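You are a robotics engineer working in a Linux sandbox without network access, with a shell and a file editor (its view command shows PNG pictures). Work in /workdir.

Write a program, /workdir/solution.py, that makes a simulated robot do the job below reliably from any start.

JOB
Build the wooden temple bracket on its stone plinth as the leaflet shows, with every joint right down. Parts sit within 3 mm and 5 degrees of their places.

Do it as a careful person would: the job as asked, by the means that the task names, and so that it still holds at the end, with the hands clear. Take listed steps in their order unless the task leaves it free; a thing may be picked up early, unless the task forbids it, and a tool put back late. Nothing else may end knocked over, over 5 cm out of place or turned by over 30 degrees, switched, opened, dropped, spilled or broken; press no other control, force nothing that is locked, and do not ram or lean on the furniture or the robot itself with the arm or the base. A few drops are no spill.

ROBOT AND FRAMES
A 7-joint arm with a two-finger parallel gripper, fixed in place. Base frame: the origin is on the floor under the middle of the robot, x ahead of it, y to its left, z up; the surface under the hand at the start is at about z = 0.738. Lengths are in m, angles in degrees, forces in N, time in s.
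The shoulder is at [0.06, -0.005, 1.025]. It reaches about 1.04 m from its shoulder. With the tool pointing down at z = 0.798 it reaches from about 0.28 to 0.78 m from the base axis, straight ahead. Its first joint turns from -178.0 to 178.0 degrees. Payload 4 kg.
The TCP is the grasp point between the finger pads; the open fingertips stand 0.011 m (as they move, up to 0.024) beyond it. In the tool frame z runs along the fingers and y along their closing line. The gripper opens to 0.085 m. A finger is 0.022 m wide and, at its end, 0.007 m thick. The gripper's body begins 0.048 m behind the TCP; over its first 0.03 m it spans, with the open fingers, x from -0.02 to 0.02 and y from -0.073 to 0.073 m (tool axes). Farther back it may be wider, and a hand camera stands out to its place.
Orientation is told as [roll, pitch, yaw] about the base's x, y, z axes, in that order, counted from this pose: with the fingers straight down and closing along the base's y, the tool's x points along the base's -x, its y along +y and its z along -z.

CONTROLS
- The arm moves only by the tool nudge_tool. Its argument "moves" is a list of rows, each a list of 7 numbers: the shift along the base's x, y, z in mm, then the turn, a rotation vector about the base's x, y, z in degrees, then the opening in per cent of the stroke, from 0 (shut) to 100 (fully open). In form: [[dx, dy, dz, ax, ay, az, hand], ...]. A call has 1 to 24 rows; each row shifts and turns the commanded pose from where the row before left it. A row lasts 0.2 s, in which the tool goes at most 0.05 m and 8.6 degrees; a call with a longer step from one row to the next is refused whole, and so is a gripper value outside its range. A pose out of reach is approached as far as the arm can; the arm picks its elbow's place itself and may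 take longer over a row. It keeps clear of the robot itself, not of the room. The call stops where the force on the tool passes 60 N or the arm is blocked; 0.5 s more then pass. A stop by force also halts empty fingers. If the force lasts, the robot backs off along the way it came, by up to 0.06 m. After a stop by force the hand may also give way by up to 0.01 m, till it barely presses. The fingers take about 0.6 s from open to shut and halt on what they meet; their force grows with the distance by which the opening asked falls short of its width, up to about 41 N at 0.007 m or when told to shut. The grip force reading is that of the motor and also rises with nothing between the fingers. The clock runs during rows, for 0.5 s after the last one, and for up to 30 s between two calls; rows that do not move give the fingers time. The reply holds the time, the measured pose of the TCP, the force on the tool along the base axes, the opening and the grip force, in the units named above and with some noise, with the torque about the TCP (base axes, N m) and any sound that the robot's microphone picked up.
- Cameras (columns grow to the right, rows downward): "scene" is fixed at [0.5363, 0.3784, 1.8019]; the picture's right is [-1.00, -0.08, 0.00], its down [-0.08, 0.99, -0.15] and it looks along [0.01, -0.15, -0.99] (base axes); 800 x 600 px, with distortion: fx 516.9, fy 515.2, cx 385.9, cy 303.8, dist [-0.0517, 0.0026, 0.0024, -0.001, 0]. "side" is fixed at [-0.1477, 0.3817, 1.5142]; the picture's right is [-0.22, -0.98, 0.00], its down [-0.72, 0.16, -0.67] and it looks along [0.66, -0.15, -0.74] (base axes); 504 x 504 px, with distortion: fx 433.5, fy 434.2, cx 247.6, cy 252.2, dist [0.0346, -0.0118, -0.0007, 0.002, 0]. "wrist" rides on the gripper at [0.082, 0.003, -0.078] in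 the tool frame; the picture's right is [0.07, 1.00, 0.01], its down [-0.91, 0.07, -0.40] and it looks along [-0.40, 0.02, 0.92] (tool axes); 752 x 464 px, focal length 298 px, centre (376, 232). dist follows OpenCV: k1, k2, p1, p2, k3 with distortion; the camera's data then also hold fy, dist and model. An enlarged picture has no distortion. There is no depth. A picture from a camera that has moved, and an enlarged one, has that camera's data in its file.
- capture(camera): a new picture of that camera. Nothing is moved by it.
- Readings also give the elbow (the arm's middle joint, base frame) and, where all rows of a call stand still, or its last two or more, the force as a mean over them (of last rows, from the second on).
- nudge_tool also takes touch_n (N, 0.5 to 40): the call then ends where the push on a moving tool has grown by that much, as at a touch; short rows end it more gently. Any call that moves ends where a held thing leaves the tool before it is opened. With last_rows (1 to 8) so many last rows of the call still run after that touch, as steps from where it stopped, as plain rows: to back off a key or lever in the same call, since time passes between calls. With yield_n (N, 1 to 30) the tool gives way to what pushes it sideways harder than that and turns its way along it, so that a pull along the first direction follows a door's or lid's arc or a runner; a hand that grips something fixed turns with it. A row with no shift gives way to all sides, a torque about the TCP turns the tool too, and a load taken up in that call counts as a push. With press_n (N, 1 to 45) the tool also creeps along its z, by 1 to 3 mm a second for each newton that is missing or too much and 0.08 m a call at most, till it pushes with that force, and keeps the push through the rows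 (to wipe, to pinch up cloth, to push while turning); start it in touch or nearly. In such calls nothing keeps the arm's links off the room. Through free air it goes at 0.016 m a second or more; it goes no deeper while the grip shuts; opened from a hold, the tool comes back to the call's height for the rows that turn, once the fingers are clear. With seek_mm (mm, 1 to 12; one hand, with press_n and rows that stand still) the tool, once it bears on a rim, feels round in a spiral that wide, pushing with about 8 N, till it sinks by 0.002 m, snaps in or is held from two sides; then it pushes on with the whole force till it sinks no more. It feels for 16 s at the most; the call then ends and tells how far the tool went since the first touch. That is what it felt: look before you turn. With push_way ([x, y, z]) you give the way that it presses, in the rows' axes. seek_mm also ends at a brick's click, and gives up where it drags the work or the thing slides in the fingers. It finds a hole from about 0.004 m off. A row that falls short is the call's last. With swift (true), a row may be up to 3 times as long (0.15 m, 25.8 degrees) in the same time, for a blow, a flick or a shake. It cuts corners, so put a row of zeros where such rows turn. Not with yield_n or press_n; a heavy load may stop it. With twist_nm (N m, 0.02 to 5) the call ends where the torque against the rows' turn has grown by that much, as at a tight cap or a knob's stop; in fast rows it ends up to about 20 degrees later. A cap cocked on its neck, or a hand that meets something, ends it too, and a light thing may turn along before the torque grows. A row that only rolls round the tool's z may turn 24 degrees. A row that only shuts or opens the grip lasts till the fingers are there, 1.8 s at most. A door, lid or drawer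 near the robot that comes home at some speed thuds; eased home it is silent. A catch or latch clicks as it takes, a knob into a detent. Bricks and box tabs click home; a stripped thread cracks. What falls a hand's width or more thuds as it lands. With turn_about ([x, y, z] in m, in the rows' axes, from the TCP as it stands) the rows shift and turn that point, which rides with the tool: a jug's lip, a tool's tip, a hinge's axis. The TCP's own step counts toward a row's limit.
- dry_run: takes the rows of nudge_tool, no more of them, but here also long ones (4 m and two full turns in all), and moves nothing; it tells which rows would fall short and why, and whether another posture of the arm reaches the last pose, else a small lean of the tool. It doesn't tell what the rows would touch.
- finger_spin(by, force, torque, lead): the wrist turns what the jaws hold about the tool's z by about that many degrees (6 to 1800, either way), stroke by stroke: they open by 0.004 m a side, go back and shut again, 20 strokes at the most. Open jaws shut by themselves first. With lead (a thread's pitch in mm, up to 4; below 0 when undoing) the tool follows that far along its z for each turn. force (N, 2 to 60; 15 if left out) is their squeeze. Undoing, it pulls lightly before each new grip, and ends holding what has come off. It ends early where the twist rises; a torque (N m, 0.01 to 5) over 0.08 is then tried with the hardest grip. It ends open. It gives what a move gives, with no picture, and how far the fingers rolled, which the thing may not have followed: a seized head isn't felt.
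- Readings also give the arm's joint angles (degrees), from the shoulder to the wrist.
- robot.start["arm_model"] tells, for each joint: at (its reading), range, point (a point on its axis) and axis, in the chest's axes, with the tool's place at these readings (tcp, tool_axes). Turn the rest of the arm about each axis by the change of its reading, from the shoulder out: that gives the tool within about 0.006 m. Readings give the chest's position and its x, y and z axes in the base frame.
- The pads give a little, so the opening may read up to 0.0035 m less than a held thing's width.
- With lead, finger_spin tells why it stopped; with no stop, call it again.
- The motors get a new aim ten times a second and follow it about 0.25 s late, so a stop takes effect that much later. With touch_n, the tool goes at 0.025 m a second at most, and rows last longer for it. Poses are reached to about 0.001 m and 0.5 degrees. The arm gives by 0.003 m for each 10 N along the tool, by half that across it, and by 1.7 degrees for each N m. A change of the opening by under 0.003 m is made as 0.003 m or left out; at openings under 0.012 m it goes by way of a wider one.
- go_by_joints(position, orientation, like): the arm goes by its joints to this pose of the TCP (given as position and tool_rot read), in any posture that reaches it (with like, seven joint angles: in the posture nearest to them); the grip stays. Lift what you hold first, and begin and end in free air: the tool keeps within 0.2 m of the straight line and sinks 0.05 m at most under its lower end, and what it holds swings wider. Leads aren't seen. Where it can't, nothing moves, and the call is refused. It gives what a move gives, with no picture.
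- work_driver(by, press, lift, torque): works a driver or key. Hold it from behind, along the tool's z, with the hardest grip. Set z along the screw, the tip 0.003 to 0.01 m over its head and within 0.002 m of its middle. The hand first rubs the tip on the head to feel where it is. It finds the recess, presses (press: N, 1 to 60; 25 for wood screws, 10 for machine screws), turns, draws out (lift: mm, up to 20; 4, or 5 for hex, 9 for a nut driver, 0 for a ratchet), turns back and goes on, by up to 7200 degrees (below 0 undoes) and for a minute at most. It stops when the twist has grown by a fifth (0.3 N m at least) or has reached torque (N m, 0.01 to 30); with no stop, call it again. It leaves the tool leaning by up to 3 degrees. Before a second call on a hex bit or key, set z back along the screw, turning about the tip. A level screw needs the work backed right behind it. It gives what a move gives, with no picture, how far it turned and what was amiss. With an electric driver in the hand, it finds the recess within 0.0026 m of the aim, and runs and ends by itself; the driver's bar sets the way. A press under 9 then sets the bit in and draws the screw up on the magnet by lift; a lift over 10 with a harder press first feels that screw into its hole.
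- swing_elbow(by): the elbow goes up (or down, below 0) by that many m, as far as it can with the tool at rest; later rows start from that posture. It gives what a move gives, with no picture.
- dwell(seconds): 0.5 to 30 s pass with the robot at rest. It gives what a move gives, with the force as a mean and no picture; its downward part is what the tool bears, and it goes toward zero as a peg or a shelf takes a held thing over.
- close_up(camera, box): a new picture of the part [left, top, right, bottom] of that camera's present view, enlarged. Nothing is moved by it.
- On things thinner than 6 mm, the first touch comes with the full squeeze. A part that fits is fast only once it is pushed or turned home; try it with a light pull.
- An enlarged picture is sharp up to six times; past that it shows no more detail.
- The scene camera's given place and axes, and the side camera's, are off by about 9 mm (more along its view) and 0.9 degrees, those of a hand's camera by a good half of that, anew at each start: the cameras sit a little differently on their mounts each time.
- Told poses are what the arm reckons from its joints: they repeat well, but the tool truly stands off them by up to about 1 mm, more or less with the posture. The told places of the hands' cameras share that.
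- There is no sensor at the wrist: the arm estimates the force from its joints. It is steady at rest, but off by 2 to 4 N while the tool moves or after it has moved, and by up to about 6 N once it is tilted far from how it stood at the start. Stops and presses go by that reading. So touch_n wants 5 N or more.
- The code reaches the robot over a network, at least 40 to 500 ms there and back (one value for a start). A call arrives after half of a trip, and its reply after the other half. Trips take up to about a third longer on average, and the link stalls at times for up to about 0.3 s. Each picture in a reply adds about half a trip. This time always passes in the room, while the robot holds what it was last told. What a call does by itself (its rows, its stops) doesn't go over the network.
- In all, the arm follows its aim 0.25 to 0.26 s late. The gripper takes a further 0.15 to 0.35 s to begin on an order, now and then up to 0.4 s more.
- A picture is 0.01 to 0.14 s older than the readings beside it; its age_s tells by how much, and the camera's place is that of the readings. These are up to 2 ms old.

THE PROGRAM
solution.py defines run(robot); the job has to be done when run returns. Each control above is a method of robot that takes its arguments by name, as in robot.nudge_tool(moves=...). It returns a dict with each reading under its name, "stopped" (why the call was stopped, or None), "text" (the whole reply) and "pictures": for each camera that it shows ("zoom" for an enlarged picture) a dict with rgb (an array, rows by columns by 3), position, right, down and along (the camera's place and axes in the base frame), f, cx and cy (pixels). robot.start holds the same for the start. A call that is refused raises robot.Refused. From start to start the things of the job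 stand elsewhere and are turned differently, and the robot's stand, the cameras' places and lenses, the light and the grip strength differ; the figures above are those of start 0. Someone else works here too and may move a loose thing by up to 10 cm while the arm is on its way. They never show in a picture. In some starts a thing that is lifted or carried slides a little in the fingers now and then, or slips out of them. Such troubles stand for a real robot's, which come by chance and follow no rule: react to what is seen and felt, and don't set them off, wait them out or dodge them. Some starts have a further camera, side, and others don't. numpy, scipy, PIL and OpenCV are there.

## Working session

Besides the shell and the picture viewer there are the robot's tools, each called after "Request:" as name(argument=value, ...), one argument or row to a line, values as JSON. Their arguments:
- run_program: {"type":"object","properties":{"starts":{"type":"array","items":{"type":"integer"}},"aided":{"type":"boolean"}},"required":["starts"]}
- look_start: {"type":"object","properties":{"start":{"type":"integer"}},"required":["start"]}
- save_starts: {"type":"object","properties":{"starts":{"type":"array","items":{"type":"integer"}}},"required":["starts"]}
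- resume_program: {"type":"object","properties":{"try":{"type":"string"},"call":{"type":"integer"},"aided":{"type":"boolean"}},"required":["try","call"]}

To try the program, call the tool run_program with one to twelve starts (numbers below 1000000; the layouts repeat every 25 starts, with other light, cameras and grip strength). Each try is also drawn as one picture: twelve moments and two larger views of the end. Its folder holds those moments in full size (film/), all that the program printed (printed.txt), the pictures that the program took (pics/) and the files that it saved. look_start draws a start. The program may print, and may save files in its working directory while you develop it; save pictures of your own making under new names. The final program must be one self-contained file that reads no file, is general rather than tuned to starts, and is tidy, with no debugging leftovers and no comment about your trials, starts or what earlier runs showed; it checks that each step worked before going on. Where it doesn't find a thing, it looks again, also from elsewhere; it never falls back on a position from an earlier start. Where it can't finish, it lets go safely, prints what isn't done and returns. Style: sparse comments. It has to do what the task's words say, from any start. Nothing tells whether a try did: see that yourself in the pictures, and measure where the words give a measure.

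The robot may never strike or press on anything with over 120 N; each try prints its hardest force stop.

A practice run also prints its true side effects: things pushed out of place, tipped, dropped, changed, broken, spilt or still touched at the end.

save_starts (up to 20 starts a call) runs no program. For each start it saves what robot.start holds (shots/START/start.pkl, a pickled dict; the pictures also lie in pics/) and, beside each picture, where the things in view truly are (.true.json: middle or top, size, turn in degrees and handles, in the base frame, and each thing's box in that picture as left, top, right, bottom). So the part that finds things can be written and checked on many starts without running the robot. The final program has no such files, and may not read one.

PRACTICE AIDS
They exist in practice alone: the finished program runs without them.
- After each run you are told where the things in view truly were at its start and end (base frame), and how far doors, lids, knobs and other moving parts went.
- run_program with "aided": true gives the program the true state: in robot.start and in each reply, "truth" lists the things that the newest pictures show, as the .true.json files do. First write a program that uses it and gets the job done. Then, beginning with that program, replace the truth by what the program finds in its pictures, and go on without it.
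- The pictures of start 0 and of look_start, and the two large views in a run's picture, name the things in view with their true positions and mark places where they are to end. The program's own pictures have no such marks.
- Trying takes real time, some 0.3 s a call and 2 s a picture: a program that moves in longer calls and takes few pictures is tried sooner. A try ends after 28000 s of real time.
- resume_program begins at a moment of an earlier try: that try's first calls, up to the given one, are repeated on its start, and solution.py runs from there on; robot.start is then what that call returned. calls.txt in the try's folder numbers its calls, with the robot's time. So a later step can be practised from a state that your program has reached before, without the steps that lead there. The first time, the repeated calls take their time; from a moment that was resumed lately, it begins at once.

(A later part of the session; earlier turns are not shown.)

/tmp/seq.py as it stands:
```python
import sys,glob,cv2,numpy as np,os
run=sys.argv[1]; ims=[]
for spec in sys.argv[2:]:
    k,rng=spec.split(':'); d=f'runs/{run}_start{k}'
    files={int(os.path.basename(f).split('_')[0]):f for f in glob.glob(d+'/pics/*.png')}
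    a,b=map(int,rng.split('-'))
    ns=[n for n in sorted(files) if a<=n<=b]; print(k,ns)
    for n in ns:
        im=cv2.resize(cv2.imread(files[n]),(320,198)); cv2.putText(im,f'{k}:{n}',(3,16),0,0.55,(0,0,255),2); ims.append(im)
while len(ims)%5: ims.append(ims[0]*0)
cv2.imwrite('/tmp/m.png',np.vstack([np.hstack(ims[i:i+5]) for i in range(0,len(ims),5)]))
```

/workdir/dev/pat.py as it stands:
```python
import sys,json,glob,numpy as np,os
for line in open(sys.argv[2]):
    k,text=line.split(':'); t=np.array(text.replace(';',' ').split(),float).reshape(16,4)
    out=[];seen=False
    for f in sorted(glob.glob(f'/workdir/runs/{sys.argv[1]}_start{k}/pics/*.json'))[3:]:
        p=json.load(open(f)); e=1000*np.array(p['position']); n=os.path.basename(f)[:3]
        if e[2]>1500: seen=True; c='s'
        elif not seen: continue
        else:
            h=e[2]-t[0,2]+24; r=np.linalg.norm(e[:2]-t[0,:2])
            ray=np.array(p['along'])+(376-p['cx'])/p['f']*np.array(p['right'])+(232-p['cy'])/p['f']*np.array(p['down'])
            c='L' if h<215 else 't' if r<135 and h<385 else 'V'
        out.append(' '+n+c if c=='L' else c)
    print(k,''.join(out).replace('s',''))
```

View /tmp/m.png

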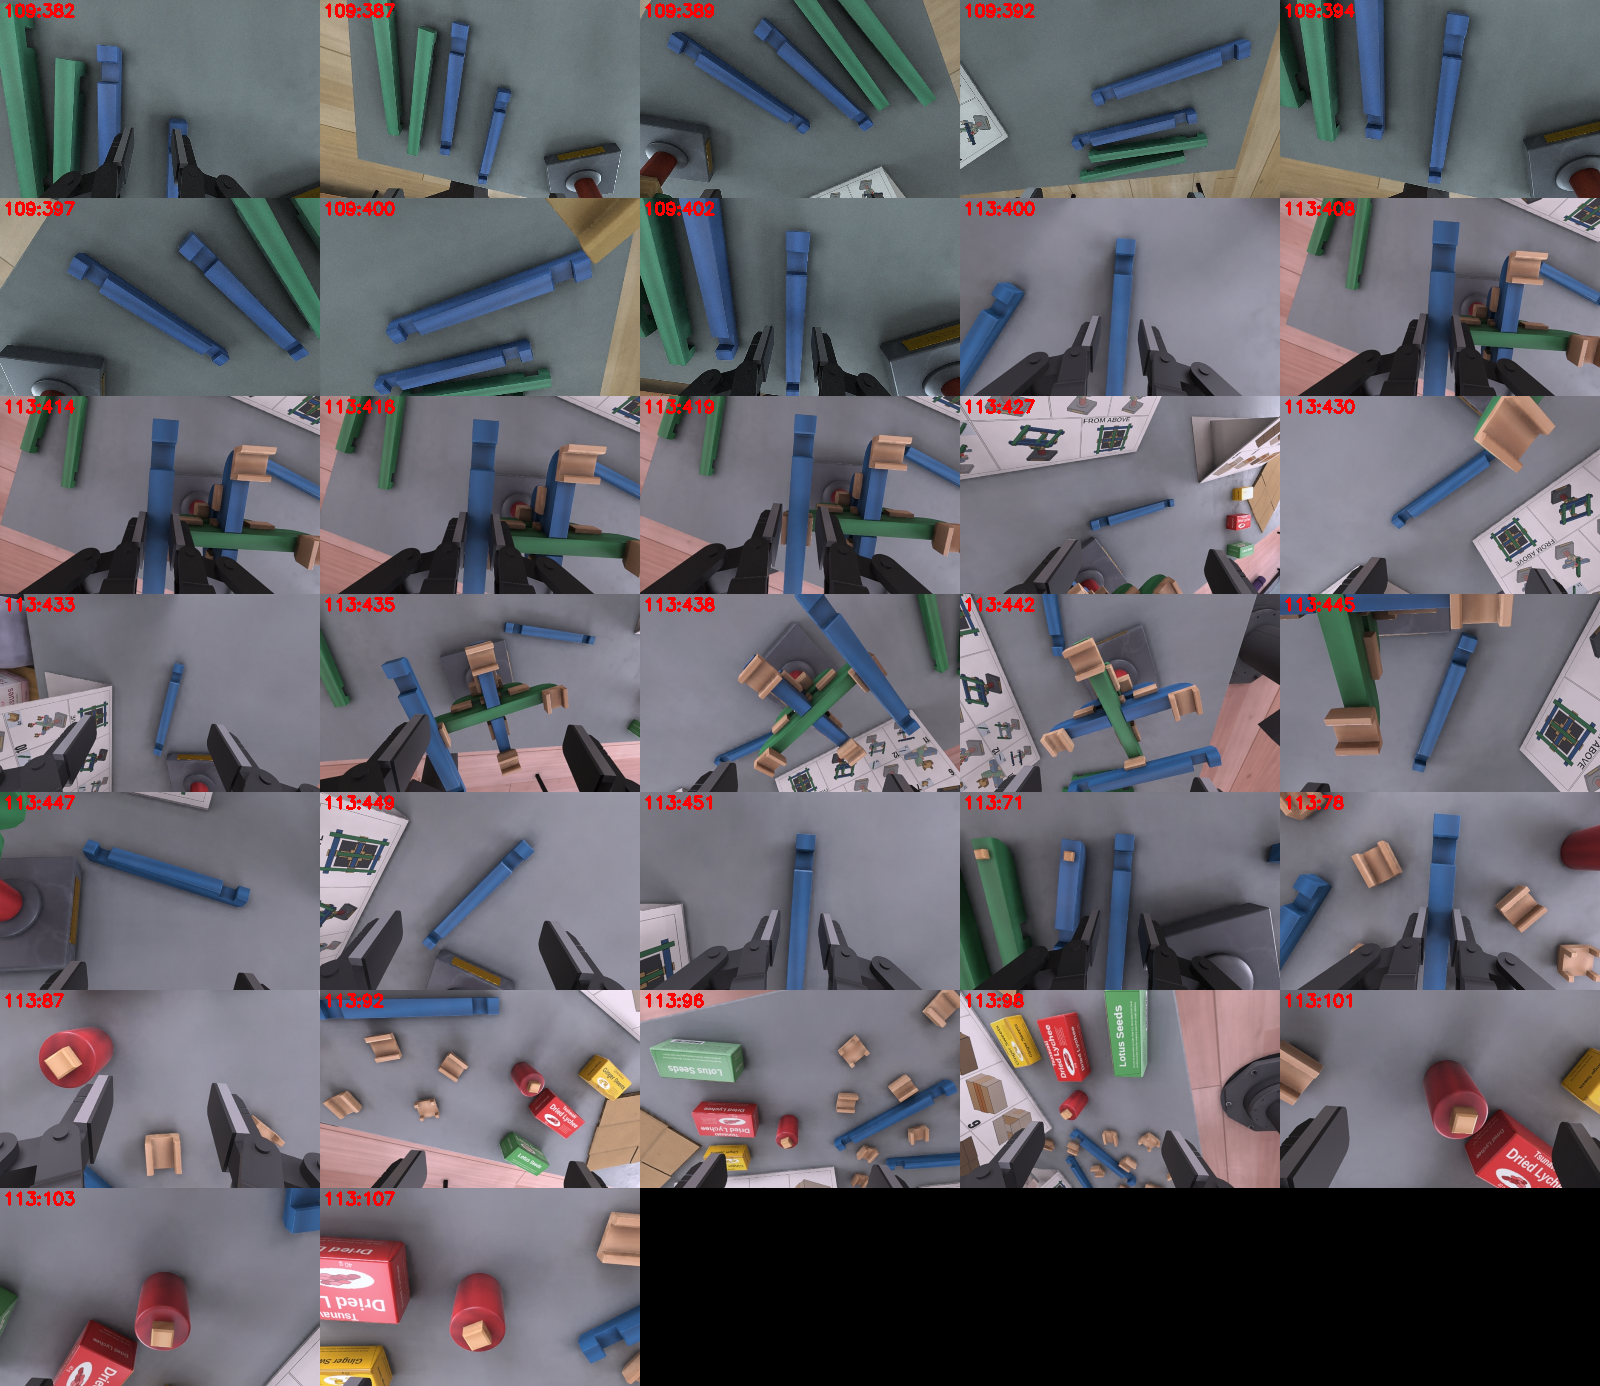

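Request:
run_program(
  starts=[115,116,117,118,119,120,121,122,123,124,125,126],
)

```text
start 115: the program ran to its end; ended at 713 s after 438 calls; force stops 0; side effects: none; picture: runs/052_start115/film.png
truly, at the start (base frame, m): stone plinth middle [0.481, 0.308, 0.761], turned -31.0 degrees; round column middle [0.675, 0.181, 0.768], turned -147.0 degrees; large cross block middle [0.587, 0.378, 0.752], turned 84.0 degrees; short blue arm middle [0.4, 0.179, 0.752], turned 133.0 degrees; short green arm middle [0.196, 0.353, 0.752], turned -34.0 degrees; grooved block middle [0.783, 0.349, 0.748], turned 95.0 degrees; grooved block middle [0.813, 0.242, 0.748], turned -86.0 degrees; grooved block middle [0.732, 0.173, 0.748], turned 148.0 degrees; grooved block middle [0.566, 0.45, 0.748], turned 47.0 degrees; small cross block middle [0.704, 0.075, 0.748], turned -17.0 degrees; long blue arm middle [0.409, 0.386, 0.752], turned -135.0 degrees; long green arm middle [0.194, 0.57, 0.752], turned 57.0 degrees; grooved block middle [0.683, -0.027, 0.748], turned 61.0 degrees; grooved block middle [0.518, 0.094, 0.748], turned 161.0 degrees; grooved block middle [0.599, 0.286, 0.748], turned -175.0 degrees; grooved block middle [0.53, 0.194, 0.748], turned -58.0 degrees
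truly, at the end (base frame, m): stone plinth middle [0.481, 0.308, 0.761], turned -31.0 degrees; round column middle [0.482, 0.309, 0.801], turned 149.0 degrees; large cross block middle [0.482, 0.309, 0.837], turned -32.0 degrees; short blue arm middle [0.482, 0.309, 0.854], turned 149.0 degrees; short green arm middle [0.482, 0.309, 0.854], turned 59.0 degrees; grooved block middle [0.412, 0.35, 0.908], turned 59.0 degrees; grooved block middle [0.523, 0.377, 0.908], turned -32.0 degrees; grooved block middle [0.55, 0.267, 0.908], turned 59.0 degrees; grooved block middle [0.503, 0.345, 0.873], turned 59.0 degrees; small cross block middle [0.481, 0.308, 0.873], turned 58.0 degrees; long blue arm middle [0.481, 0.308, 0.889], turned 149.0 degrees; long green arm middle [0.481, 0.308, 0.889], turned -121.0 degrees; grooved block middle [0.44, 0.24, 0.908], turned -31.0 degrees; grooved block middle [0.46, 0.273, 0.873], turned -121.0 degrees; grooved block middle [0.518, 0.286, 0.873], turned 149.0 degrees; grooved block middle [0.445, 0.33, 0.873], turned -31.0 degrees

start 116: the program ran to its end; ended at 763 s after 457 calls; force stops 0; side effects: none; picture: runs/052_start116/film.png
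truly, at the start (base frame, m): stone plinth middle [0.61, 0.301, 0.762], turned -48.0 degrees; round column middle [0.868, -0.046, 0.769], turned 31.0 degrees; large cross block middle [0.672, 0.128, 0.752], turned -66.0 degrees; short blue arm middle [0.246, 0.302, 0.752], turned -64.0 degrees; short green arm middle [0.345, 0.181, 0.752], turned 151.0 degrees; grooved block middle [0.513, 0.119, 0.747], turned 169.0 degrees; grooved block middle [0.598, 0.083, 0.747], turned 38.0 degrees; grooved block middle [0.767, -0.054, 0.747], turned 90.0 degrees; grooved block middle [0.668, 0.03, 0.747], turned 128.0 degrees; small cross block middle [0.535, 0.168, 0.747], turned 82.0 degrees; long blue arm middle [0.283, 0.435, 0.752], turned -146.0 degrees; long green arm middle [0.441, 0.362, 0.752], turned 43.0 degrees; grooved block middle [0.683, -0.096, 0.747], turned 62.0 degrees; grooved block middle [0.439, 0.113, 0.747], turned -98.0 degrees; grooved block middle [0.732, 0.205, 0.747], turned -80.0 degrees; grooved block middle [0.757, 0.13, 0.747], turned 23.0 degrees
truly, at the end (base frame, m): stone plinth middle [0.61, 0.301, 0.762], turned -48.0 degrees; round column middle [0.61, 0.302, 0.805], turned 42.0 degrees; large cross block middle [0.61, 0.301, 0.843], turned -137.0 degrees; short blue arm middle [0.61, 0.301, 0.862], turned -47.0 degrees; short green arm middle [0.61, 0.302, 0.862], turned -137.0 degrees; grooved block middle [0.579, 0.334, 0.882], turned -47.0 degrees; grooved block middle [0.643, 0.333, 0.882], turned -137.0 degrees; grooved block middle [0.672, 0.361, 0.92], turned 132.0 degrees; grooved block middle [0.551, 0.365, 0.92], turned -138.0 degrees; small cross block middle [0.61, 0.301, 0.882], turned 43.0 degrees; long blue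 arm middle [0.61, 0.301, 0.9], turned -47.0 degrees; long green arm middle [0.61, 0.301, 0.9], turned 43.0 degrees; grooved block middle [0.547, 0.241, 0.92], turned -47.0 degrees; grooved block middle [0.669, 0.238, 0.92], turned 42.0 degrees; grooved block middle [0.641, 0.268, 0.882], turned 133.0 degrees; grooved block middle [0.577, 0.27, 0.882], turned 43.0 degrees

start 117: the program ran to its end; ended at 750 s after 448 calls; force stops 0; side effects: none; picture: runs/052_start117/film.png
truly, at the start (base frame, m): stone plinth middle [0.5, 0.333, 0.771], turned -107.0 degrees; round column middle [0.723, 0.118, 0.778], turned -166.0 degrees; large cross block middle [0.765, 0.062, 0.761], turned -155.0 degrees; short blue arm middle [0.348, 0.24, 0.761], turned -80.0 degrees; short green arm middle [0.106, 0.453, 0.761], turned -15.0 degrees; grooved block middle [0.602, 0.204, 0.756], turned -5.0 degrees; grooved block middle [0.511, 0.106, 0.756], turned -149.0 degrees; grooved block middle [0.655, 0.242, 0.756], turned 59.0 degrees; grooved block middle [0.438, 0.137, 0.756], turned -67.0 degrees; small cross block middle [0.506, 0.034, 0.756], turned 53.0 degrees; long blue arm middle [0.283, 0.52, 0.761], turned -129.0 degrees; long green arm middle [0.246, 0.585, 0.761], turned 38.0 degrees; grooved block middle [0.567, 0.02, 0.756], turned 0.0 degrees; grooved block middle [0.646, 0.008, 0.756], turned 130.0 degrees; grooved block middle [0.642, -0.077, 0.756], turned 116.0 degrees; grooved block middle [0.517, 0.193, 0.756], turned 134.0 degrees
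truly, at the end (base frame, m): stone plinth middle [0.5, 0.333, 0.771], turned -107.0 degrees; round column middle [0.501, 0.333, 0.813], turned 163.0 degrees; large cross block middle [0.501, 0.333, 0.851], turned 164.0 degrees; short blue arm middle [0.501, 0.332, 0.87], turned 74.0 degrees; short green arm middle [0.501, 0.332, 0.87], turned -16.0 degrees; grooved block middle [0.513, 0.375, 0.89], turned 74.0 degrees; grooved block middle [0.478, 0.251, 0.927], turned 163.0 degrees; grooved block middle [0.544, 0.32, 0.89], turned 164.0 degrees; grooved block middle [0.458, 0.345, 0.889], turned -16.0 degrees; small cross block middle [0.501, 0.333, 0.889], turned -16.0 degrees; long blue arm middle [0.501, 0.333, 0.907], turned -106.0 degrees; long green arm middle [0.501, 0.332, 0.907], turned 164.0 degrees; grooved block middle [0.525, 0.415, 0.927], turned -17.0 degrees; grooved block middle [0.583, 0.309, 0.927], turned -107.0 degrees; grooved block middle [0.419, 0.356, 0.927], turned 73.0 degrees; grooved block middle [0.489, 0.289, 0.889], turned -106.0 degrees

start 118: the program ran to its end; ended at 827 s after 429 calls; force stops 0; side effects: none; picture: runs/052_start118/film.png
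truly, at the start (base frame, m): stone plinth middle [0.51, 0.261, 0.772], turned 139.0 degrees; round column middle [0.614, 0.338, 0.778], turned -165.0 degrees; large cross block middle [0.682, 0.296, 0.763], turned 3.0 degrees; short blue arm middle [0.377, 0.143, 0.763], turned -38.0 degrees; short green arm middle [0.412, 0.185, 0.763], turned -36.0 degrees; grooved block middle [0.499, 0.1, 0.759], turned -160.0 degrees; grooved block middle [0.596, 0.047, 0.759], turned 127.0 degrees; grooved block middle [0.675, -0.052, 0.759], turned -20.0 degrees; grooved block middle [0.775, -0.057, 0.759], turned -133.0 degrees; small cross block middle [0.738, 0.143, 0.759], turned 178.0 degrees; long blue arm middle [0.232, 0.425, 0.763], turned 132.0 degrees; long green arm middle [0.447, 0.405, 0.763], turned 44.0 degrees; grooved block middle [0.777, 0.082, 0.759], turned -84.0 degrees; grooved block middle [0.653, 0.167, 0.759], turned -37.0 degrees; grooved block middle [0.678, 0.113, 0.759], turned -127.0 degrees; grooved block middle [0.685, -0.15, 0.759], turned -126.0 degrees
truly, at the end (base frame, m): stone plinth middle [0.51, 0.261, 0.772], turned 139.0 degrees; round column middle [0.509, 0.261, 0.81], turned 139.0 degrees; large cross block middle [0.509, 0.26, 0.844], turned 49.0 degrees; short blue arm middle [0.509, 0.26, 0.861], turned -41.0 degrees; short green arm middle [0.509, 0.26, 0.861], turned 49.0 degrees; grooved block middle [0.479, 0.286, 0.879], turned 139.0 degrees; grooved block middle [0.536, 0.29, 0.879], turned -131.0 degrees; grooved block middle [0.568, 0.209, 0.912], turned 49.0 degrees; grooved block middle [0.459, 0.202, 0.912], turned -41.0 degrees; small cross block middle [0.509, 0.26, 0.879], turned 139.0 degrees; long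 blue arm middle [0.51, 0.26, 0.895], turned 139.0 degrees; long green arm middle [0.51, 0.26, 0.895], turned 49.0 degrees; grooved block middle [0.451, 0.31, 0.912], turned -130.0 degrees; grooved block middle [0.54, 0.234, 0.879], turned -41.0 degrees; grooved block middle [0.483, 0.229, 0.879], turned 49.0 degrees; grooved block middle [0.56, 0.319, 0.912], turned -40.0 degrees

start 119: the program ran to its end; ended at 745 s after 470 calls; force stops 0; side effects: none; picture: runs/052_start119/film.png
truly, at the start (base frame, m): stone plinth middle [0.55, 0.025, 0.757], turned -89.0 degrees; round column middle [0.591, -0.354, 0.765], turned -96.0 degrees; large cross block middle [0.407, -0.285, 0.748], turned 126.0 degrees; short blue arm middle [0.394, 0.009, 0.748], turned 116.0 degrees; short green arm middle [0.383, 0.253, 0.748], turned -88.0 degrees; grooved block middle [0.768, -0.25, 0.742], turned 7.0 degrees; grooved block middle [0.561, -0.154, 0.742], turned 162.0 degrees; grooved block middle [0.377, -0.181, 0.742], turned 68.0 degrees; grooved block middle [0.717, -0.142, 0.742], turned -72.0 degrees; small cross block middle [0.374, -0.086, 0.742], turned 25.0 degrees; long blue arm middle [0.514, 0.127, 0.748], turned 1.0 degrees; long green arm middle [0.534, 0.407, 0.748], turned -10.0 degrees; grooved block middle [0.481, -0.082, 0.742], turned 18.0 degrees; grooved block middle [0.653, -0.16, 0.742], turned -43.0 degrees; grooved block middle [0.507, -0.258, 0.742], turned 88.0 degrees; grooved block middle [0.378, -0.367, 0.742], turned -24.0 degrees
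truly, at the end (base frame, m): stone plinth middle [0.55, 0.025, 0.757], turned -89.0 degrees; round column middle [0.55, 0.025, 0.801], turned 91.0 degrees; large cross block middle [0.55, 0.025, 0.839], turned 1.0 degrees; short blue arm middle [0.55, 0.024, 0.858], turned -89.0 degrees; short green arm middle [0.55, 0.024, 0.858], turned 2.0 degrees; grooved block middle [0.637, 0.027, 0.916], turned 91.0 degrees; grooved block middle [0.549, 0.07, 0.878], turned -89.0 degrees; grooved block middle [0.551, -0.062, 0.916], turned -179.0 degrees; grooved block middle [0.505, 0.023, 0.878], turned 1.0 degrees; small cross block middle [0.55, 0.025, 0.878], turned -88.0 degrees; long blue arm middle [0.55, 0.024, 0.896], turned 91.0 degrees; long green arm middle [0.55, 0.025, 0.896], turned 1.0 degrees; grooved block middle [0.551, -0.021, 0.878], turned 91.0 degrees; grooved block middle [0.596, 0.026, 0.878], turned 2.0 degrees; grooved block middle [0.549, 0.111, 0.916], turned -180.0 degrees; grooved block middle [0.463, 0.022, 0.916], turned 91.0 degrees

start 120: the program ran to its end; ended at 862 s after 510 calls; force stops 0; side effects: none; picture: runs/052_start120/film.png
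truly, at the start (base frame, m): stone plinth middle [0.52, 0.234, 0.769], turned -54.0 degrees; round column middle [0.664, 0.235, 0.776], turned 114.0 degrees; large cross block middle [0.706, 0.025, 0.76], turned 99.0 degrees; short blue arm middle [0.619, 0.349, 0.76], turned -60.0 degrees; short green arm middle [0.146, 0.415, 0.76], turned 112.0 degrees; grooved block middle [0.644, -0.037, 0.754], turned -34.0 degrees; grooved block middle [0.587, -0.078, 0.754], turned -1.0 degrees; grooved block middle [0.552, 0.101, 0.754], turned 15.0 degrees; grooved block middle [0.403, 0.183, 0.754], turned 155.0 degrees; small cross block middle [0.412, 0.084, 0.754], turned -109.0 degrees; long blue arm middle [0.447, 0.317, 0.76], turned -146.0 degrees; long green arm middle [0.262, 0.588, 0.76], turned -136.0 degrees; grooved block middle [0.454, 0.047, 0.754], turned -7.0 degrees; grooved block middle [0.754, 0.157, 0.754], turned -81.0 degrees; grooved block middle [0.543, 0.02, 0.754], turned 7.0 degrees; grooved block middle [0.695, 0.091, 0.754], turned -41.0 degrees
truly, at the end (base frame, m): stone plinth middle [0.52, 0.234, 0.769], turned -54.0 degrees; round column middle [0.52, 0.234, 0.812], turned 35.0 degrees; large cross block middle [0.521, 0.234, 0.849], turned 35.0 degrees; short blue arm middle [0.521, 0.234, 0.868], turned -55.0 degrees; short green arm middle [0.521, 0.234, 0.868], turned -145.0 degrees; grooved block middle [0.591, 0.283, 0.925], turned 125.0 degrees; grooved block middle [0.451, 0.185, 0.925], turned 125.0 degrees; grooved block middle [0.495, 0.27, 0.887], turned -54.0 degrees; grooved block middle [0.547, 0.198, 0.887], turned 125.0 degrees; small cross block middle [0.521, 0.234, 0.887], turned 125.0 degrees; long blue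 arm middle [0.521, 0.234, 0.905], turned 126.0 degrees; long green arm middle [0.521, 0.234, 0.905], turned 35.0 degrees; grooved block middle [0.557, 0.26, 0.887], turned -145.0 degrees; grooved block middle [0.471, 0.304, 0.925], turned -144.0 degrees; grooved block middle [0.484, 0.208, 0.887], turned 35.0 degrees; grooved block middle [0.571, 0.165, 0.925], turned 36.0 degrees

start 121: the program ran to its end; ended at 776 s after 421 calls; force stops 0; side effects: none; picture: runs/052_start121/film.png
truly, at the start (base frame, m): stone plinth middle [0.536, 0.284, 0.759], turned -55.0 degrees; round column middle [0.758, -0.01, 0.765], turned -169.0 degrees; large cross block middle [0.675, 0.219, 0.75], turned 165.0 degrees; short blue arm middle [0.343, 0.277, 0.75], turned -9.0 degrees; short green arm middle [0.164, 0.41, 0.75], turned 149.0 degrees; grooved block middle [0.356, 0.345, 0.746], turned -111.0 degrees; grooved block middle [0.599, 0.057, 0.746], turned -130.0 degrees; grooved block middle [0.675, 0.034, 0.746], turned -73.0 degrees; grooved block middle [0.723, 0.311, 0.746], turned 116.0 degrees; small cross block middle [0.403, 0.181, 0.746], turned 58.0 degrees; long blue arm middle [0.438, 0.474, 0.75], turned 49.0 degrees; long green arm middle [0.295, 0.562, 0.75], turned 53.0 degrees; grooved block middle [0.511, 0.157, 0.746], turned 54.0 degrees; grooved block middle [0.579, 0.182, 0.746], turned -33.0 degrees; grooved block middle [0.826, 0.245, 0.746], turned 137.0 degrees; grooved block middle [0.699, 0.361, 0.746], turned 84.0 degrees
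truly, at the end (base frame, m): stone plinth middle [0.536, 0.284, 0.759], turned -55.0 degrees; round column middle [0.537, 0.285, 0.797], turned -145.0 degrees; large cross block middle [0.537, 0.284, 0.83], turned -145.0 degrees; short blue arm middle [0.537, 0.284, 0.846], turned -55.0 degrees; short green arm middle [0.537, 0.284, 0.846], turned -144.0 degrees; grooved block middle [0.58, 0.222, 0.897], turned 35.0 degrees; grooved block middle [0.493, 0.346, 0.897], turned 35.0 degrees; grooved block middle [0.598, 0.328, 0.897], turned 125.0 degrees; grooved block middle [0.505, 0.261, 0.864], turned 36.0 degrees; small cross block middle [0.537, 0.284, 0.864], turned -55.0 degrees; long blue arm middle [0.537, 0.284, 0.879], turned -55.0 degrees; long green arm middle [0.537, 0.284, 0.879], turned -144.0 degrees; grooved block middle [0.514, 0.316, 0.864], turned -55.0 degrees; grooved block middle [0.56, 0.252, 0.864], turned -55.0 degrees; grooved block middle [0.475, 0.24, 0.897], turned 126.0 degrees; grooved block middle [0.569, 0.307, 0.864], turned 35.0 degrees

start 122: the program ran to its end; ended at 1421 s after 682 calls; force stops 0; side effects: none; picture: runs/052_start122/film.png
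truly, at the start (base frame, m): stone plinth middle [0.405, 0.269, 0.77], turned -96.0 degrees; round column middle [0.478, 0.108, 0.777], turned -68.0 degrees; large cross block middle [0.661, 0.262, 0.762], turned -62.0 degrees; short blue arm middle [0.145, 0.459, 0.762], turned -33.0 degrees; short green arm middle [0.234, 0.357, 0.762], turned -96.0 degrees; grooved block middle [0.567, 0.302, 0.757], turned 150.0 degrees; grooved block middle [0.773, 0.242, 0.757], turned -32.0 degrees; grooved block middle [0.669, 0.133, 0.757], turned 171.0 degrees; grooved block middle [0.48, 0.437, 0.757], turned -80.0 degrees; small cross block middle [0.622, 0.186, 0.757], turned 7.0 degrees; long blue arm middle [0.405, 0.496, 0.762], turned 61.0 degrees; long green arm middle [0.236, 0.614, 0.762], turned -140.0 degrees; grooved block middle [0.74, 0.142, 0.757], turned 119.0 degrees; grooved block middle [0.611, 0.058, 0.757], turned 148.0 degrees; grooved block middle [0.54, 0.12, 0.757], turned -120.0 degrees; grooved block middle [0.576, 0.0, 0.757], turned 29.0 degrees
truly, at the end (base frame, m): stone plinth middle [0.405, 0.269, 0.77], turned -96.0 degrees; round column middle [0.405, 0.269, 0.81], turned 174.0 degrees; large cross block middle [0.405, 0.269, 0.845], turned 173.0 degrees; short blue arm middle [0.405, 0.27, 0.862], turned 82.0 degrees; short green arm middle [0.405, 0.269, 0.862], turned -8.0 degrees; grooved block middle [0.4, 0.228, 0.88], turned -97.0 degrees; grooved block middle [0.327, 0.28, 0.915], turned 85.0 degrees; grooved block middle [0.395, 0.191, 0.915], turned -5.0 degrees; grooved block middle [0.411, 0.311, 0.88], turned 82.0 degrees; small cross block middle [0.405, 0.27, 0.88], turned -98.0 degrees; long blue arm middle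 [0.405, 0.27, 0.897], turned 82.0 degrees; long green arm middle [0.405, 0.27, 0.897], turned 172.0 degrees; grooved block middle [0.484, 0.259, 0.915], turned 85.0 degrees; grooved block middle [0.364, 0.275, 0.88], turned 172.0 degrees; grooved block middle [0.446, 0.264, 0.88], turned -8.0 degrees; grooved block middle [0.416, 0.348, 0.915], turned -4.0 degrees

start 123: the program ran to its end; ended at 674 s after 415 calls; force stops 0; side effects: none; picture: runs/052_start123/film.png
truly, at the start (base frame, m): stone plinth middle [0.508, 0.311, 0.767], turned 44.0 degrees; round column middle [0.627, 0.073, 0.774], turned -44.0 degrees; large cross block middle [0.834, 0.241, 0.759], turned -139.0 degrees; short blue arm middle [0.279, 0.331, 0.759], turned -16.0 degrees; short green arm middle [0.167, 0.398, 0.759], turned -54.0 degrees; grooved block middle [0.493, 0.135, 0.754], turned 159.0 degrees; grooved block middle [0.601, 0.114, 0.754], turned -136.0 degrees; grooved block middle [0.383, 0.231, 0.754], turned 11.0 degrees; grooved block middle [0.516, 0.188, 0.754], turned -138.0 degrees; small cross block middle [0.662, -0.012, 0.754], turned -26.0 degrees; long blue arm middle [0.277, 0.622, 0.759], turned -128.0 degrees; long green arm middle [0.436, 0.397, 0.759], turned 54.0 degrees; grooved block middle [0.859, 0.104, 0.754], turned 13.0 degrees; grooved block middle [0.758, 0.128, 0.754], turned 176.0 degrees; grooved block middle [0.752, 0.303, 0.754], turned -145.0 degrees; grooved block middle [0.732, -0.011, 0.754], turned 118.0 degrees
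truly, at the end (base frame, m): stone plinth middle [0.508, 0.311, 0.767], turned 44.0 degrees; round column middle [0.507, 0.312, 0.806], turned -136.0 degrees; large cross block middle [0.508, 0.312, 0.839], turned 134.0 degrees; short blue arm middle [0.508, 0.312, 0.856], turned 44.0 degrees; short green arm middle [0.508, 0.312, 0.856], turned -46.0 degrees; grooved block middle [0.479, 0.341, 0.874], turned 134.0 degrees; grooved block middle [0.536, 0.283, 0.874], turned 134.0 degrees; grooved block middle [0.479, 0.283, 0.874], turned -136.0 degrees; grooved block middle [0.536, 0.339, 0.874], turned 44.0 degrees; small cross block middle [0.508, 0.311, 0.874], turned -136.0 degrees; long blue arm middle [0.508, 0.312, 0.889], turned -136.0 degrees; long green arm middle [0.508, 0.311, 0.889], turned -46.0 degrees; grooved block middle [0.562, 0.256, 0.907], turned 44.0 degrees; grooved block middle [0.453, 0.258, 0.907], turned 134.0 degrees; grooved block middle [0.563, 0.365, 0.907], turned 134.0 degrees; grooved block middle [0.455, 0.366, 0.907], turned -136.0 degrees

start 124: the program ran to its end; ended at 959 s after 451 calls; force stops 0; side effects: none; picture: runs/052_start124/film.png
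truly, at the start (base frame, m): stone plinth middle [0.501, 0.373, 0.77], turned -128.0 degrees; round column middle [0.464, 0.212, 0.778], turned 61.0 degrees; large cross block middle [0.736, 0.108, 0.761], turned -109.0 degrees; short blue arm middle [0.3, 0.376, 0.761], turned -48.0 degrees; short green arm middle [0.119, 0.492, 0.761], turned 140.0 degrees; grooved block middle [0.736, 0.264, 0.755], turned -160.0 degrees; grooved block middle [0.652, 0.224, 0.755], turned 129.0 degrees; grooved block middle [0.667, 0.462, 0.755], turned -159.0 degrees; grooved block middle [0.615, 0.126, 0.755], turned 122.0 degrees; small cross block middle [0.816, 0.202, 0.755], turned 71.0 degrees; long blue arm middle [0.372, 0.553, 0.761], turned 51.0 degrees; long green arm middle [0.42, 0.468, 0.761], turned -154.0 degrees; grooved block middle [0.629, 0.062, 0.755], turned -110.0 degrees; grooved block middle [0.614, 0.284, 0.755], turned 175.0 degrees; grooved block middle [0.6, 0.51, 0.755], turned 135.0 degrees; grooved block middle [0.758, 0.336, 0.755], turned -24.0 degrees
truly, at the end (base frame, m): stone plinth middle [0.501, 0.373, 0.77], turned -128.0 degrees; round column middle [0.502, 0.373, 0.815], turned -38.0 degrees; large cross block middle [0.502, 0.373, 0.854], turned -38.0 degrees; short blue arm middle [0.503, 0.373, 0.873], turned 51.0 degrees; short green arm middle [0.502, 0.373, 0.873], turned 141.0 degrees; grooved block middle [0.447, 0.303, 0.933], turned 142.0 degrees; grooved block middle [0.466, 0.402, 0.894], turned 141.0 degrees; grooved block middle [0.539, 0.343, 0.894], turned 141.0 degrees; grooved block middle [0.572, 0.316, 0.933], turned -128.0 degrees; small cross block middle [0.502, 0.372, 0.894], turned 142.0 degrees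; long blue arm middle [0.502, 0.372, 0.912], turned 52.0 degrees; long green arm middle [0.503, 0.372, 0.912], turned -39.0 degrees; grooved block middle [0.433, 0.427, 0.933], turned 52.0 degrees; grooved block middle [0.474, 0.336, 0.894], turned 52.0 degrees; grooved block middle [0.531, 0.409, 0.894], turned 52.0 degrees; grooved block middle [0.558, 0.442, 0.933], turned -38.0 degrees

start 125: the program ran to its end; ended at 817 s after 481 calls; force stops 0; side effects: none; picture: runs/052_start125/film.png
truly, at the start (base frame, m): stone plinth middle [0.566, 0.321, 0.762], turned 59.0 degrees; round column middle [0.723, 0.187, 0.768], turned 159.0 degrees; large cross block middle [0.667, 0.106, 0.753], turned 108.0 degrees; short blue arm middle [0.286, 0.387, 0.753], turned 133.0 degrees; short green arm middle [0.442, 0.225, 0.753], turned 170.0 degrees; grooved block middle [0.76, -0.074, 0.748], turned -116.0 degrees; grooved block middle [0.893, 0.253, 0.748], turned -167.0 degrees; grooved block middle [0.534, 0.147, 0.748], turned 135.0 degrees; grooved block middle [0.643, 0.008, 0.748], turned -23.0 degrees; small cross block middle [0.599, 0.155, 0.748], turned -57.0 degrees; long blue arm middle [0.29, 0.572, 0.753], turned -122.0 degrees; long green arm middle [0.417, 0.468, 0.753], turned 47.0 degrees; grooved block middle [0.75, 0.141, 0.748], turned 61.0 degrees; grooved block middle [0.756, 0.035, 0.748], turned -84.0 degrees; grooved block middle [0.875, 0.128, 0.748], turned -107.0 degrees; grooved block middle [0.716, 0.249, 0.748], turned 153.0 degrees
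truly, at the end (base frame, m): stone plinth middle [0.566, 0.321, 0.762], turned 59.0 degrees; round column middle [0.566, 0.322, 0.801], turned 149.0 degrees; large cross block middle [0.566, 0.321, 0.836], turned 60.0 degrees; short blue arm middle [0.566, 0.321, 0.853], turned -120.0 degrees; short green arm middle [0.566, 0.321, 0.853], turned 150.0 degrees; grooved block middle [0.635, 0.28, 0.907], turned -120.0 degrees; grooved block middle [0.607, 0.39, 0.907], turned 150.0 degrees; grooved block middle [0.545, 0.285, 0.872], turned -120.0 degrees; grooved block middle [0.602, 0.3, 0.872], turned -30.0 degrees; small cross block middle [0.566, 0.321, 0.872], turned -120.0 degrees; long blue arm middle [0.567, 0.321, 0.888], turned -120.0 degrees; long green arm middle [0.567, 0.321, 0.888], turned -30.0 degrees; grooved block middle [0.53, 0.342, 0.872], turned -31.0 degrees; grooved block middle [0.526, 0.253, 0.907], turned -30.0 degrees; grooved block middle [0.499, 0.361, 0.907], turned -121.0 degrees; grooved block middle [0.587, 0.357, 0.872], turned -121.0 degrees

start 126: the program ran to its end; ended at 771 s after 454 calls; force stops 0; side effects: none; picture: runs/052_start126/film.png
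truly, at the start (base frame, m): stone plinth middle [0.581, 0.052, 0.758], turned -119.0 degrees; round column middle [0.686, -0.039, 0.765], turned 119.0 degrees; large cross block middle [0.387, -0.221, 0.749], turned -133.0 degrees; short blue arm middle [0.424, 0.153, 0.749], turned 112.0 degrees; short green arm middle [0.453, 0.269, 0.749], turned 110.0 degrees; grooved block middle [0.513, -0.097, 0.744], turned 104.0 degrees; grooved block middle [0.422, -0.323, 0.744], turned 147.0 degrees; grooved block middle [0.575, -0.11, 0.744], turned -149.0 degrees; grooved block middle [0.706, 0.012, 0.744], turned 41.0 degrees; small cross block middle [0.381, -0.072, 0.744], turned 36.0 degrees; long blue arm middle [0.608, 0.182, 0.749], turned -5.0 degrees; long green arm middle [0.589, 0.262, 0.749], turned -12.0 degrees; grooved block middle [0.618, -0.268, 0.744], turned 119.0 degrees; grooved block middle [0.712, 0.102, 0.744], turned -156.0 degrees; grooved block middle [0.621, -0.153, 0.744], turned -67.0 degrees; grooved block middle [0.53, -0.2, 0.744], turned -39.0 degrees
truly, at the end (base frame, m): stone plinth middle [0.581, 0.052, 0.758], turned -119.0 degrees; round column middle [0.582, 0.052, 0.799], turned -30.0 degrees; large cross block middle [0.582, 0.052, 0.834], turned -29.0 degrees; short blue arm middle [0.582, 0.052, 0.852], turned -119.0 degrees; short green arm middle [0.582, 0.052, 0.852], turned 151.0 degrees; grooved block middle [0.544, 0.073, 0.87], turned 151.0 degrees; grooved block middle [0.511, 0.092, 0.906], turned -119.0 degrees; grooved block middle [0.618, 0.031, 0.87], turned -29.0 degrees; grooved block middle [0.561, 0.015, 0.87], turned -120.0 degrees; small cross block middle [0.582, 0.052, 0.87], turned -119.0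 degrees; long blue arm middle [0.581, 0.052, 0.887], turned 60.0 degrees; long green arm middle [0.581, 0.052, 0.887], turned -29.0 degrees; grooved block middle [0.652, 0.012, 0.906], turned 61.0 degrees; grooved block middle [0.602, 0.089, 0.87], turned -120.0 degrees; grooved block middle [0.541, -0.018, 0.906], turned 150.0 degrees; grooved block middle [0.621, 0.123, 0.906], turned 151.0 degrees
```

```bash
cd /workdir; cat > /tmp/t052.txt <<'E'
115: 481 308 761 -31; 482 309 801 149; 482 309 837 -32; 482 309 854 149; 482 309 854 59; 412 350 908 59; 523 377 908 -32; 550 267 908 59; 503 345 873 59; 481 308 873 58; 481 308 889 149; 481 308 889 -121; 440 240 908 -31; 460 273 873 -121; 518 286 873 149; 445 330 873 -31
116: 610 301 762 -48; 610 302 805 42; 610 301 843 -137; 610 301 862 -47; 610 302 862 -137; 579 334 882 -47; 643 333 882 -137; 672 361 920 132; 551 365 920 -138; 610 301 882 43; 610 301 900 -47; 610 301 900 43; 547 241 920 -47; 669 238 920 42; 641 268 882 133; 577 270 882 43
117: 500 333 771 -107; 501 333 813 163; 501 333 851 164; 501 332 870 74; 501 332 870 -16; 513 375 890 74; 478 251 927 163; 544 320 890 164; 458 345 889 -16; 501 333 889 -16; 501 333 907 -106; 501 332 907 164; 525 415 927 -17; 583 309 927 -107; 419 356 927 73; 489 289 889 -106
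118: 510 261 772 139; 509 261 810 139; 509 260 844 49; 509 260 861 -41; 509 260 861 49; 479 286 879 139; 536 290 879 -131; 568 209 912 49; 459 202 912 -41; 509 260 879 139; 510 260 895 139; 510 260 895 49; 451 310 912 -130; 540 234 879 -41; 483 229 879 49; 560 319 912 -40
119: 550 25 757 -89; 550 25 801 91; 550 25 839 1; 550 24 858 -89; 550 24 858 2; 637 27 916 91; 549 70 878 -89; 551 -62 916 -179; 505 23 878 1; 550 25 878 -88; 550 24 896 91; 550 25 896 1; 551 -21 878 91; 596 26 878 2; 549 111 916 -180; 463 22 916 91
120: 520 234 769 -54; 520 234 812 35; 521 234 849 35; 521 234 868 -55; 521 234 868 -145; 591 283 925 125; 451 185 925 125; 495 270 887 -54; 547 198 887 125; 521 234 887 125; 521 234 905 126; 521 234 905 35; 557 260 887 -145; 471 304 925 -144; 484 208 887 35; 571 165 925 36
121: 536 284 759 -55; 537 285 797 -145; 537 284 830 -145; 537 284 846 -55; 537 284 846 -144; 580 222 897 35; 493 346 897 35; 598 328 897 125; 505 261 864 36; 537 284 864 -55; 537 284 879 -55; 537 284 879 -144; 514 316 864 -55; 560 252 864 -55; 475 240 897 126; 569 307 864 35
122: 405 269 770 -96; 405 269 810 174; 405 269 845 173; 405 270 862 82; 405 269 862 -8; 400 228 880 -97; 327 280 915 85; 395 191 915 -5; 411 311 880 82; 405 270 880 -98; 405 270 897 82; 405 270 897 172; 484 259 915 85; 364 275 880 172; 446 264 880 -8; 416 348 915 -4
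123: 508 311 767 44; 507 312 806 -136; 508 312 839 134; 508 312 856 44; 508 312 856 -46; 479 341 874 134; 536 283 874 134; 479 283 874 -136; 536 339 874 44; 508 311 874 -136; 508 312 889 -136; 508 311 889 -46; 562 256 907 44; 453 258 907 134; 563 365 907 134; 455 366 907 -136
124: 501 373 770 -128; 502 373 815 -38; 502 373 854 -38; 503 373 873 51; 502 373 873 141; 447 303 933 142; 466 402 894 141; 539 343 894 141; 572 316 933 -128; 502 372 894 142; 502 372 912 52; 503 372 912 -39; 433 427 933 52; 474 336 894 52; 531 409 894 52; 558 442 933 -38
125: 566 321 762 59; 566 322 801 149; 566 321 836 60; 566 321 853 -120; 566 321 853 150; 635 280 907 -120; 607 390 907 150; 545 285 872 -120; 602 300 872 -30; 566 321 872 -120; 567 321 888 -120; 567 321 888 -30; 530 342 872 -31; 526 253 907 -30; 499 361 907 -121; 587 357 872 -121
126: 581 52 758 -119; 582 52 799 -30; 582 52 834 -29; 582 52 852 -119; 582 52 852 151; 544 73 870 151; 511 92 906 -119; 618 31 870 -29; 561 15 870 -120; 582 52 870 -119; 581 52 887 60; 581 52 887 -29; 652 12 906 61; 602 89 870 -120; 541 -18 906 150; 621 123 906 151
E
tail -n+1 runs/052_*/printed.txt | grep -B1 "Not"; python dev/meas2.py 052 /tmp/t052.txt; python dev/pat.py 052 /tmp/t052.txt | sed 's/ [0-9]*Ltttt\b//g; s/ [0-9]*LVVVV\b//g'
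```

```text
start115 yaw -30.92 s 0.979/0.983 truth 1.0 | pictures: top blocks 1.3 beams 1.6 shift truth [-0.1  0.2] pics [-0.9 -0.2]
start116 yaw -47.69 s 1.057/1.058 truth 2.5 | pictures: top blocks 2.0 beams 1.2 shift truth [-0.2 -0.1] pics [-0.1  0.4]
start117 yaw -106.79 s 1.040/1.040 truth 2.4 | pictures: top blocks 1.5 beams 1.0 shift truth [ 0.9 -0.2] pics [ 0.1 -0.4]
start118 yaw 139.55 s 0.942/0.939 truth 1.9 | pictures: top blocks 1.8 beams 1.0 shift truth [-0.2 -1. ] pics [ 0.2 -0.9]
start119 yaw -88.99 s 1.058/1.058 truth 1.5 | pictures: top blocks 1.0 beams 1.1 shift truth [ 0.  -0.5] pics [-0.2 -0.2]
start120 yaw -54.21 s 1.043/1.043 truth 1.9 | pictures: top blocks 2.0 beams 0.7 shift truth [1.  0.2] pics [ 0.8 -0. ]
start121 yaw -55.09 s 0.923/0.926 truth 1.4 | pictures: top blocks 1.9 beams 1.1 shift truth [ 0.2 -0.3] pics [-0.1 -0.9]
start122 yaw -95.80 s 0.966/0.967 truth 3.1 | pictures: top blocks 2.6 beams 2.2 shift truth [0.5 0.5] pics [0.1 0.1]
start123 yaw 43.81 s 0.936/0.938 truth 1.2 | pictures: top blocks 1.4 beams 1.5 shift truth [ 0.6 -0.1] pics [0.7 0. ]
start124 yaw -128.18 s 1.085/1.083 truth 2.2 | pictures: top blocks 1.6 beams 1.6 shift truth [ 1.2 -1. ] pics [ 1.  -0.4]
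start125 yaw 59.14 s 0.968/0.970 truth 1.5 | pictures: top blocks 1.7 beams 1.5 shift truth [ 0.8 -0.3] pics [ 1.1 -0.2]
start126 yaw -119.42 s 0.989/0.986 truth 0.8 | pictures: top blocks 1.0 beams 1.6 shift truth [-0.   0.2] pics [0.2 0.7]
115  066LVVV 079L 082L 086L 090L 097L 102L 104Lt 111Ltt 125Lt 424LttttVVV 455LttttVVV
116  066L 073L 084Lt 095L 097Lt 203Lttttt 425LttttVVV 456LttttVVVtVVV
117  067Lt 079L 082Lt 089LVVV 103L 105L 109L 431LttttVVV 461LttttVVV
118 VtV 076L 084L 087L 090L 093L 097Ltt 110Lt 273Lttttt 357LttVV 416LttttVVV 447LttttVVV
119 VtVtVtV 103Lt 115L 118Lt 436LVVVVVVV 465LtttttVVVtVVV
120 VtVtVtV 095LVtVVVV 117L 120L 123L 127L 134L 137L 139L 142L 146LVtVVVV 173L 175L 178L 182Ltt 197Lt 338Lttttt 422LtVVV 499LttttVVV 528LttttVVV
121  069L 077L 080L 083L 086Lt 093Ltt 106Lt 112Ltt 124Lt 386LtVtt 408LttttVVV 438LttttVVV
122  086L 093L 097L 102L 105L 108L 112Ltt 124Lt 351LVVtt 425LttttVVVt 459LVVVVVVVVVVVVVVVVVV 514L 521L 548LttttVVV 576LttttVVVtVVVtVVVtVVVtVVVtVVVtVVVtVVV
123  067L 076L 079L 082L 085L 129Ltt 143Lt 406LttttVVV 434LttttVVV
124  071Lt 082L 085Lt 209LVttVVVV 235L 238L 425LttttVVV 456LttttVVVtVVV
125  070L 079L 089L 097L 104L 106L 110L 113Ltt 126Lt 151Lttttttt 369LVtVV 424LttttVVV 454LVVVVVV 473LVVVVVV 498LttttVVV
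126  076Lt 087L 090Lt 098Ltt 112Lt 419LttttVVV 450LtttttVVVtVVV
```

```bash
cd /workdir; python /tmp/seq.py 052 122:425-600; python /tmp/seq.py 051 105:450-505 ; python /tmp/seq.py 052 122:425-576
```

```text
122 [425, 433, 436, 439, 442, 445, 447, 451, 453, 459, 466, 468, 472, 474, 478, 481, 484, 486, 489, 492, 494, 496, 498, 501, 504, 506, 508, 511, 514, 521, 529, 536, 539, 541, 544, 548, 555, 558, 561, 564, 567, 569, 573, 576, 583, 586, 589, 592, 596, 598]
105 [450, 457, 461, 464, 467, 470, 473, 475, 479, 486, 489, 492, 495, 498, 502, 504]
122 [425, 433, 436, 439, 442, 445, 447, 451, 453, 459, 466, 468, 472, 474, 478, 481, 484, 486, 489, 492, 494, 496, 498, 501, 504, 506, 508, 511, 514, 521, 529, 536, 539, 541, 544, 548, 555, 558, 561, 564, 567, 569, 573, 576]
```

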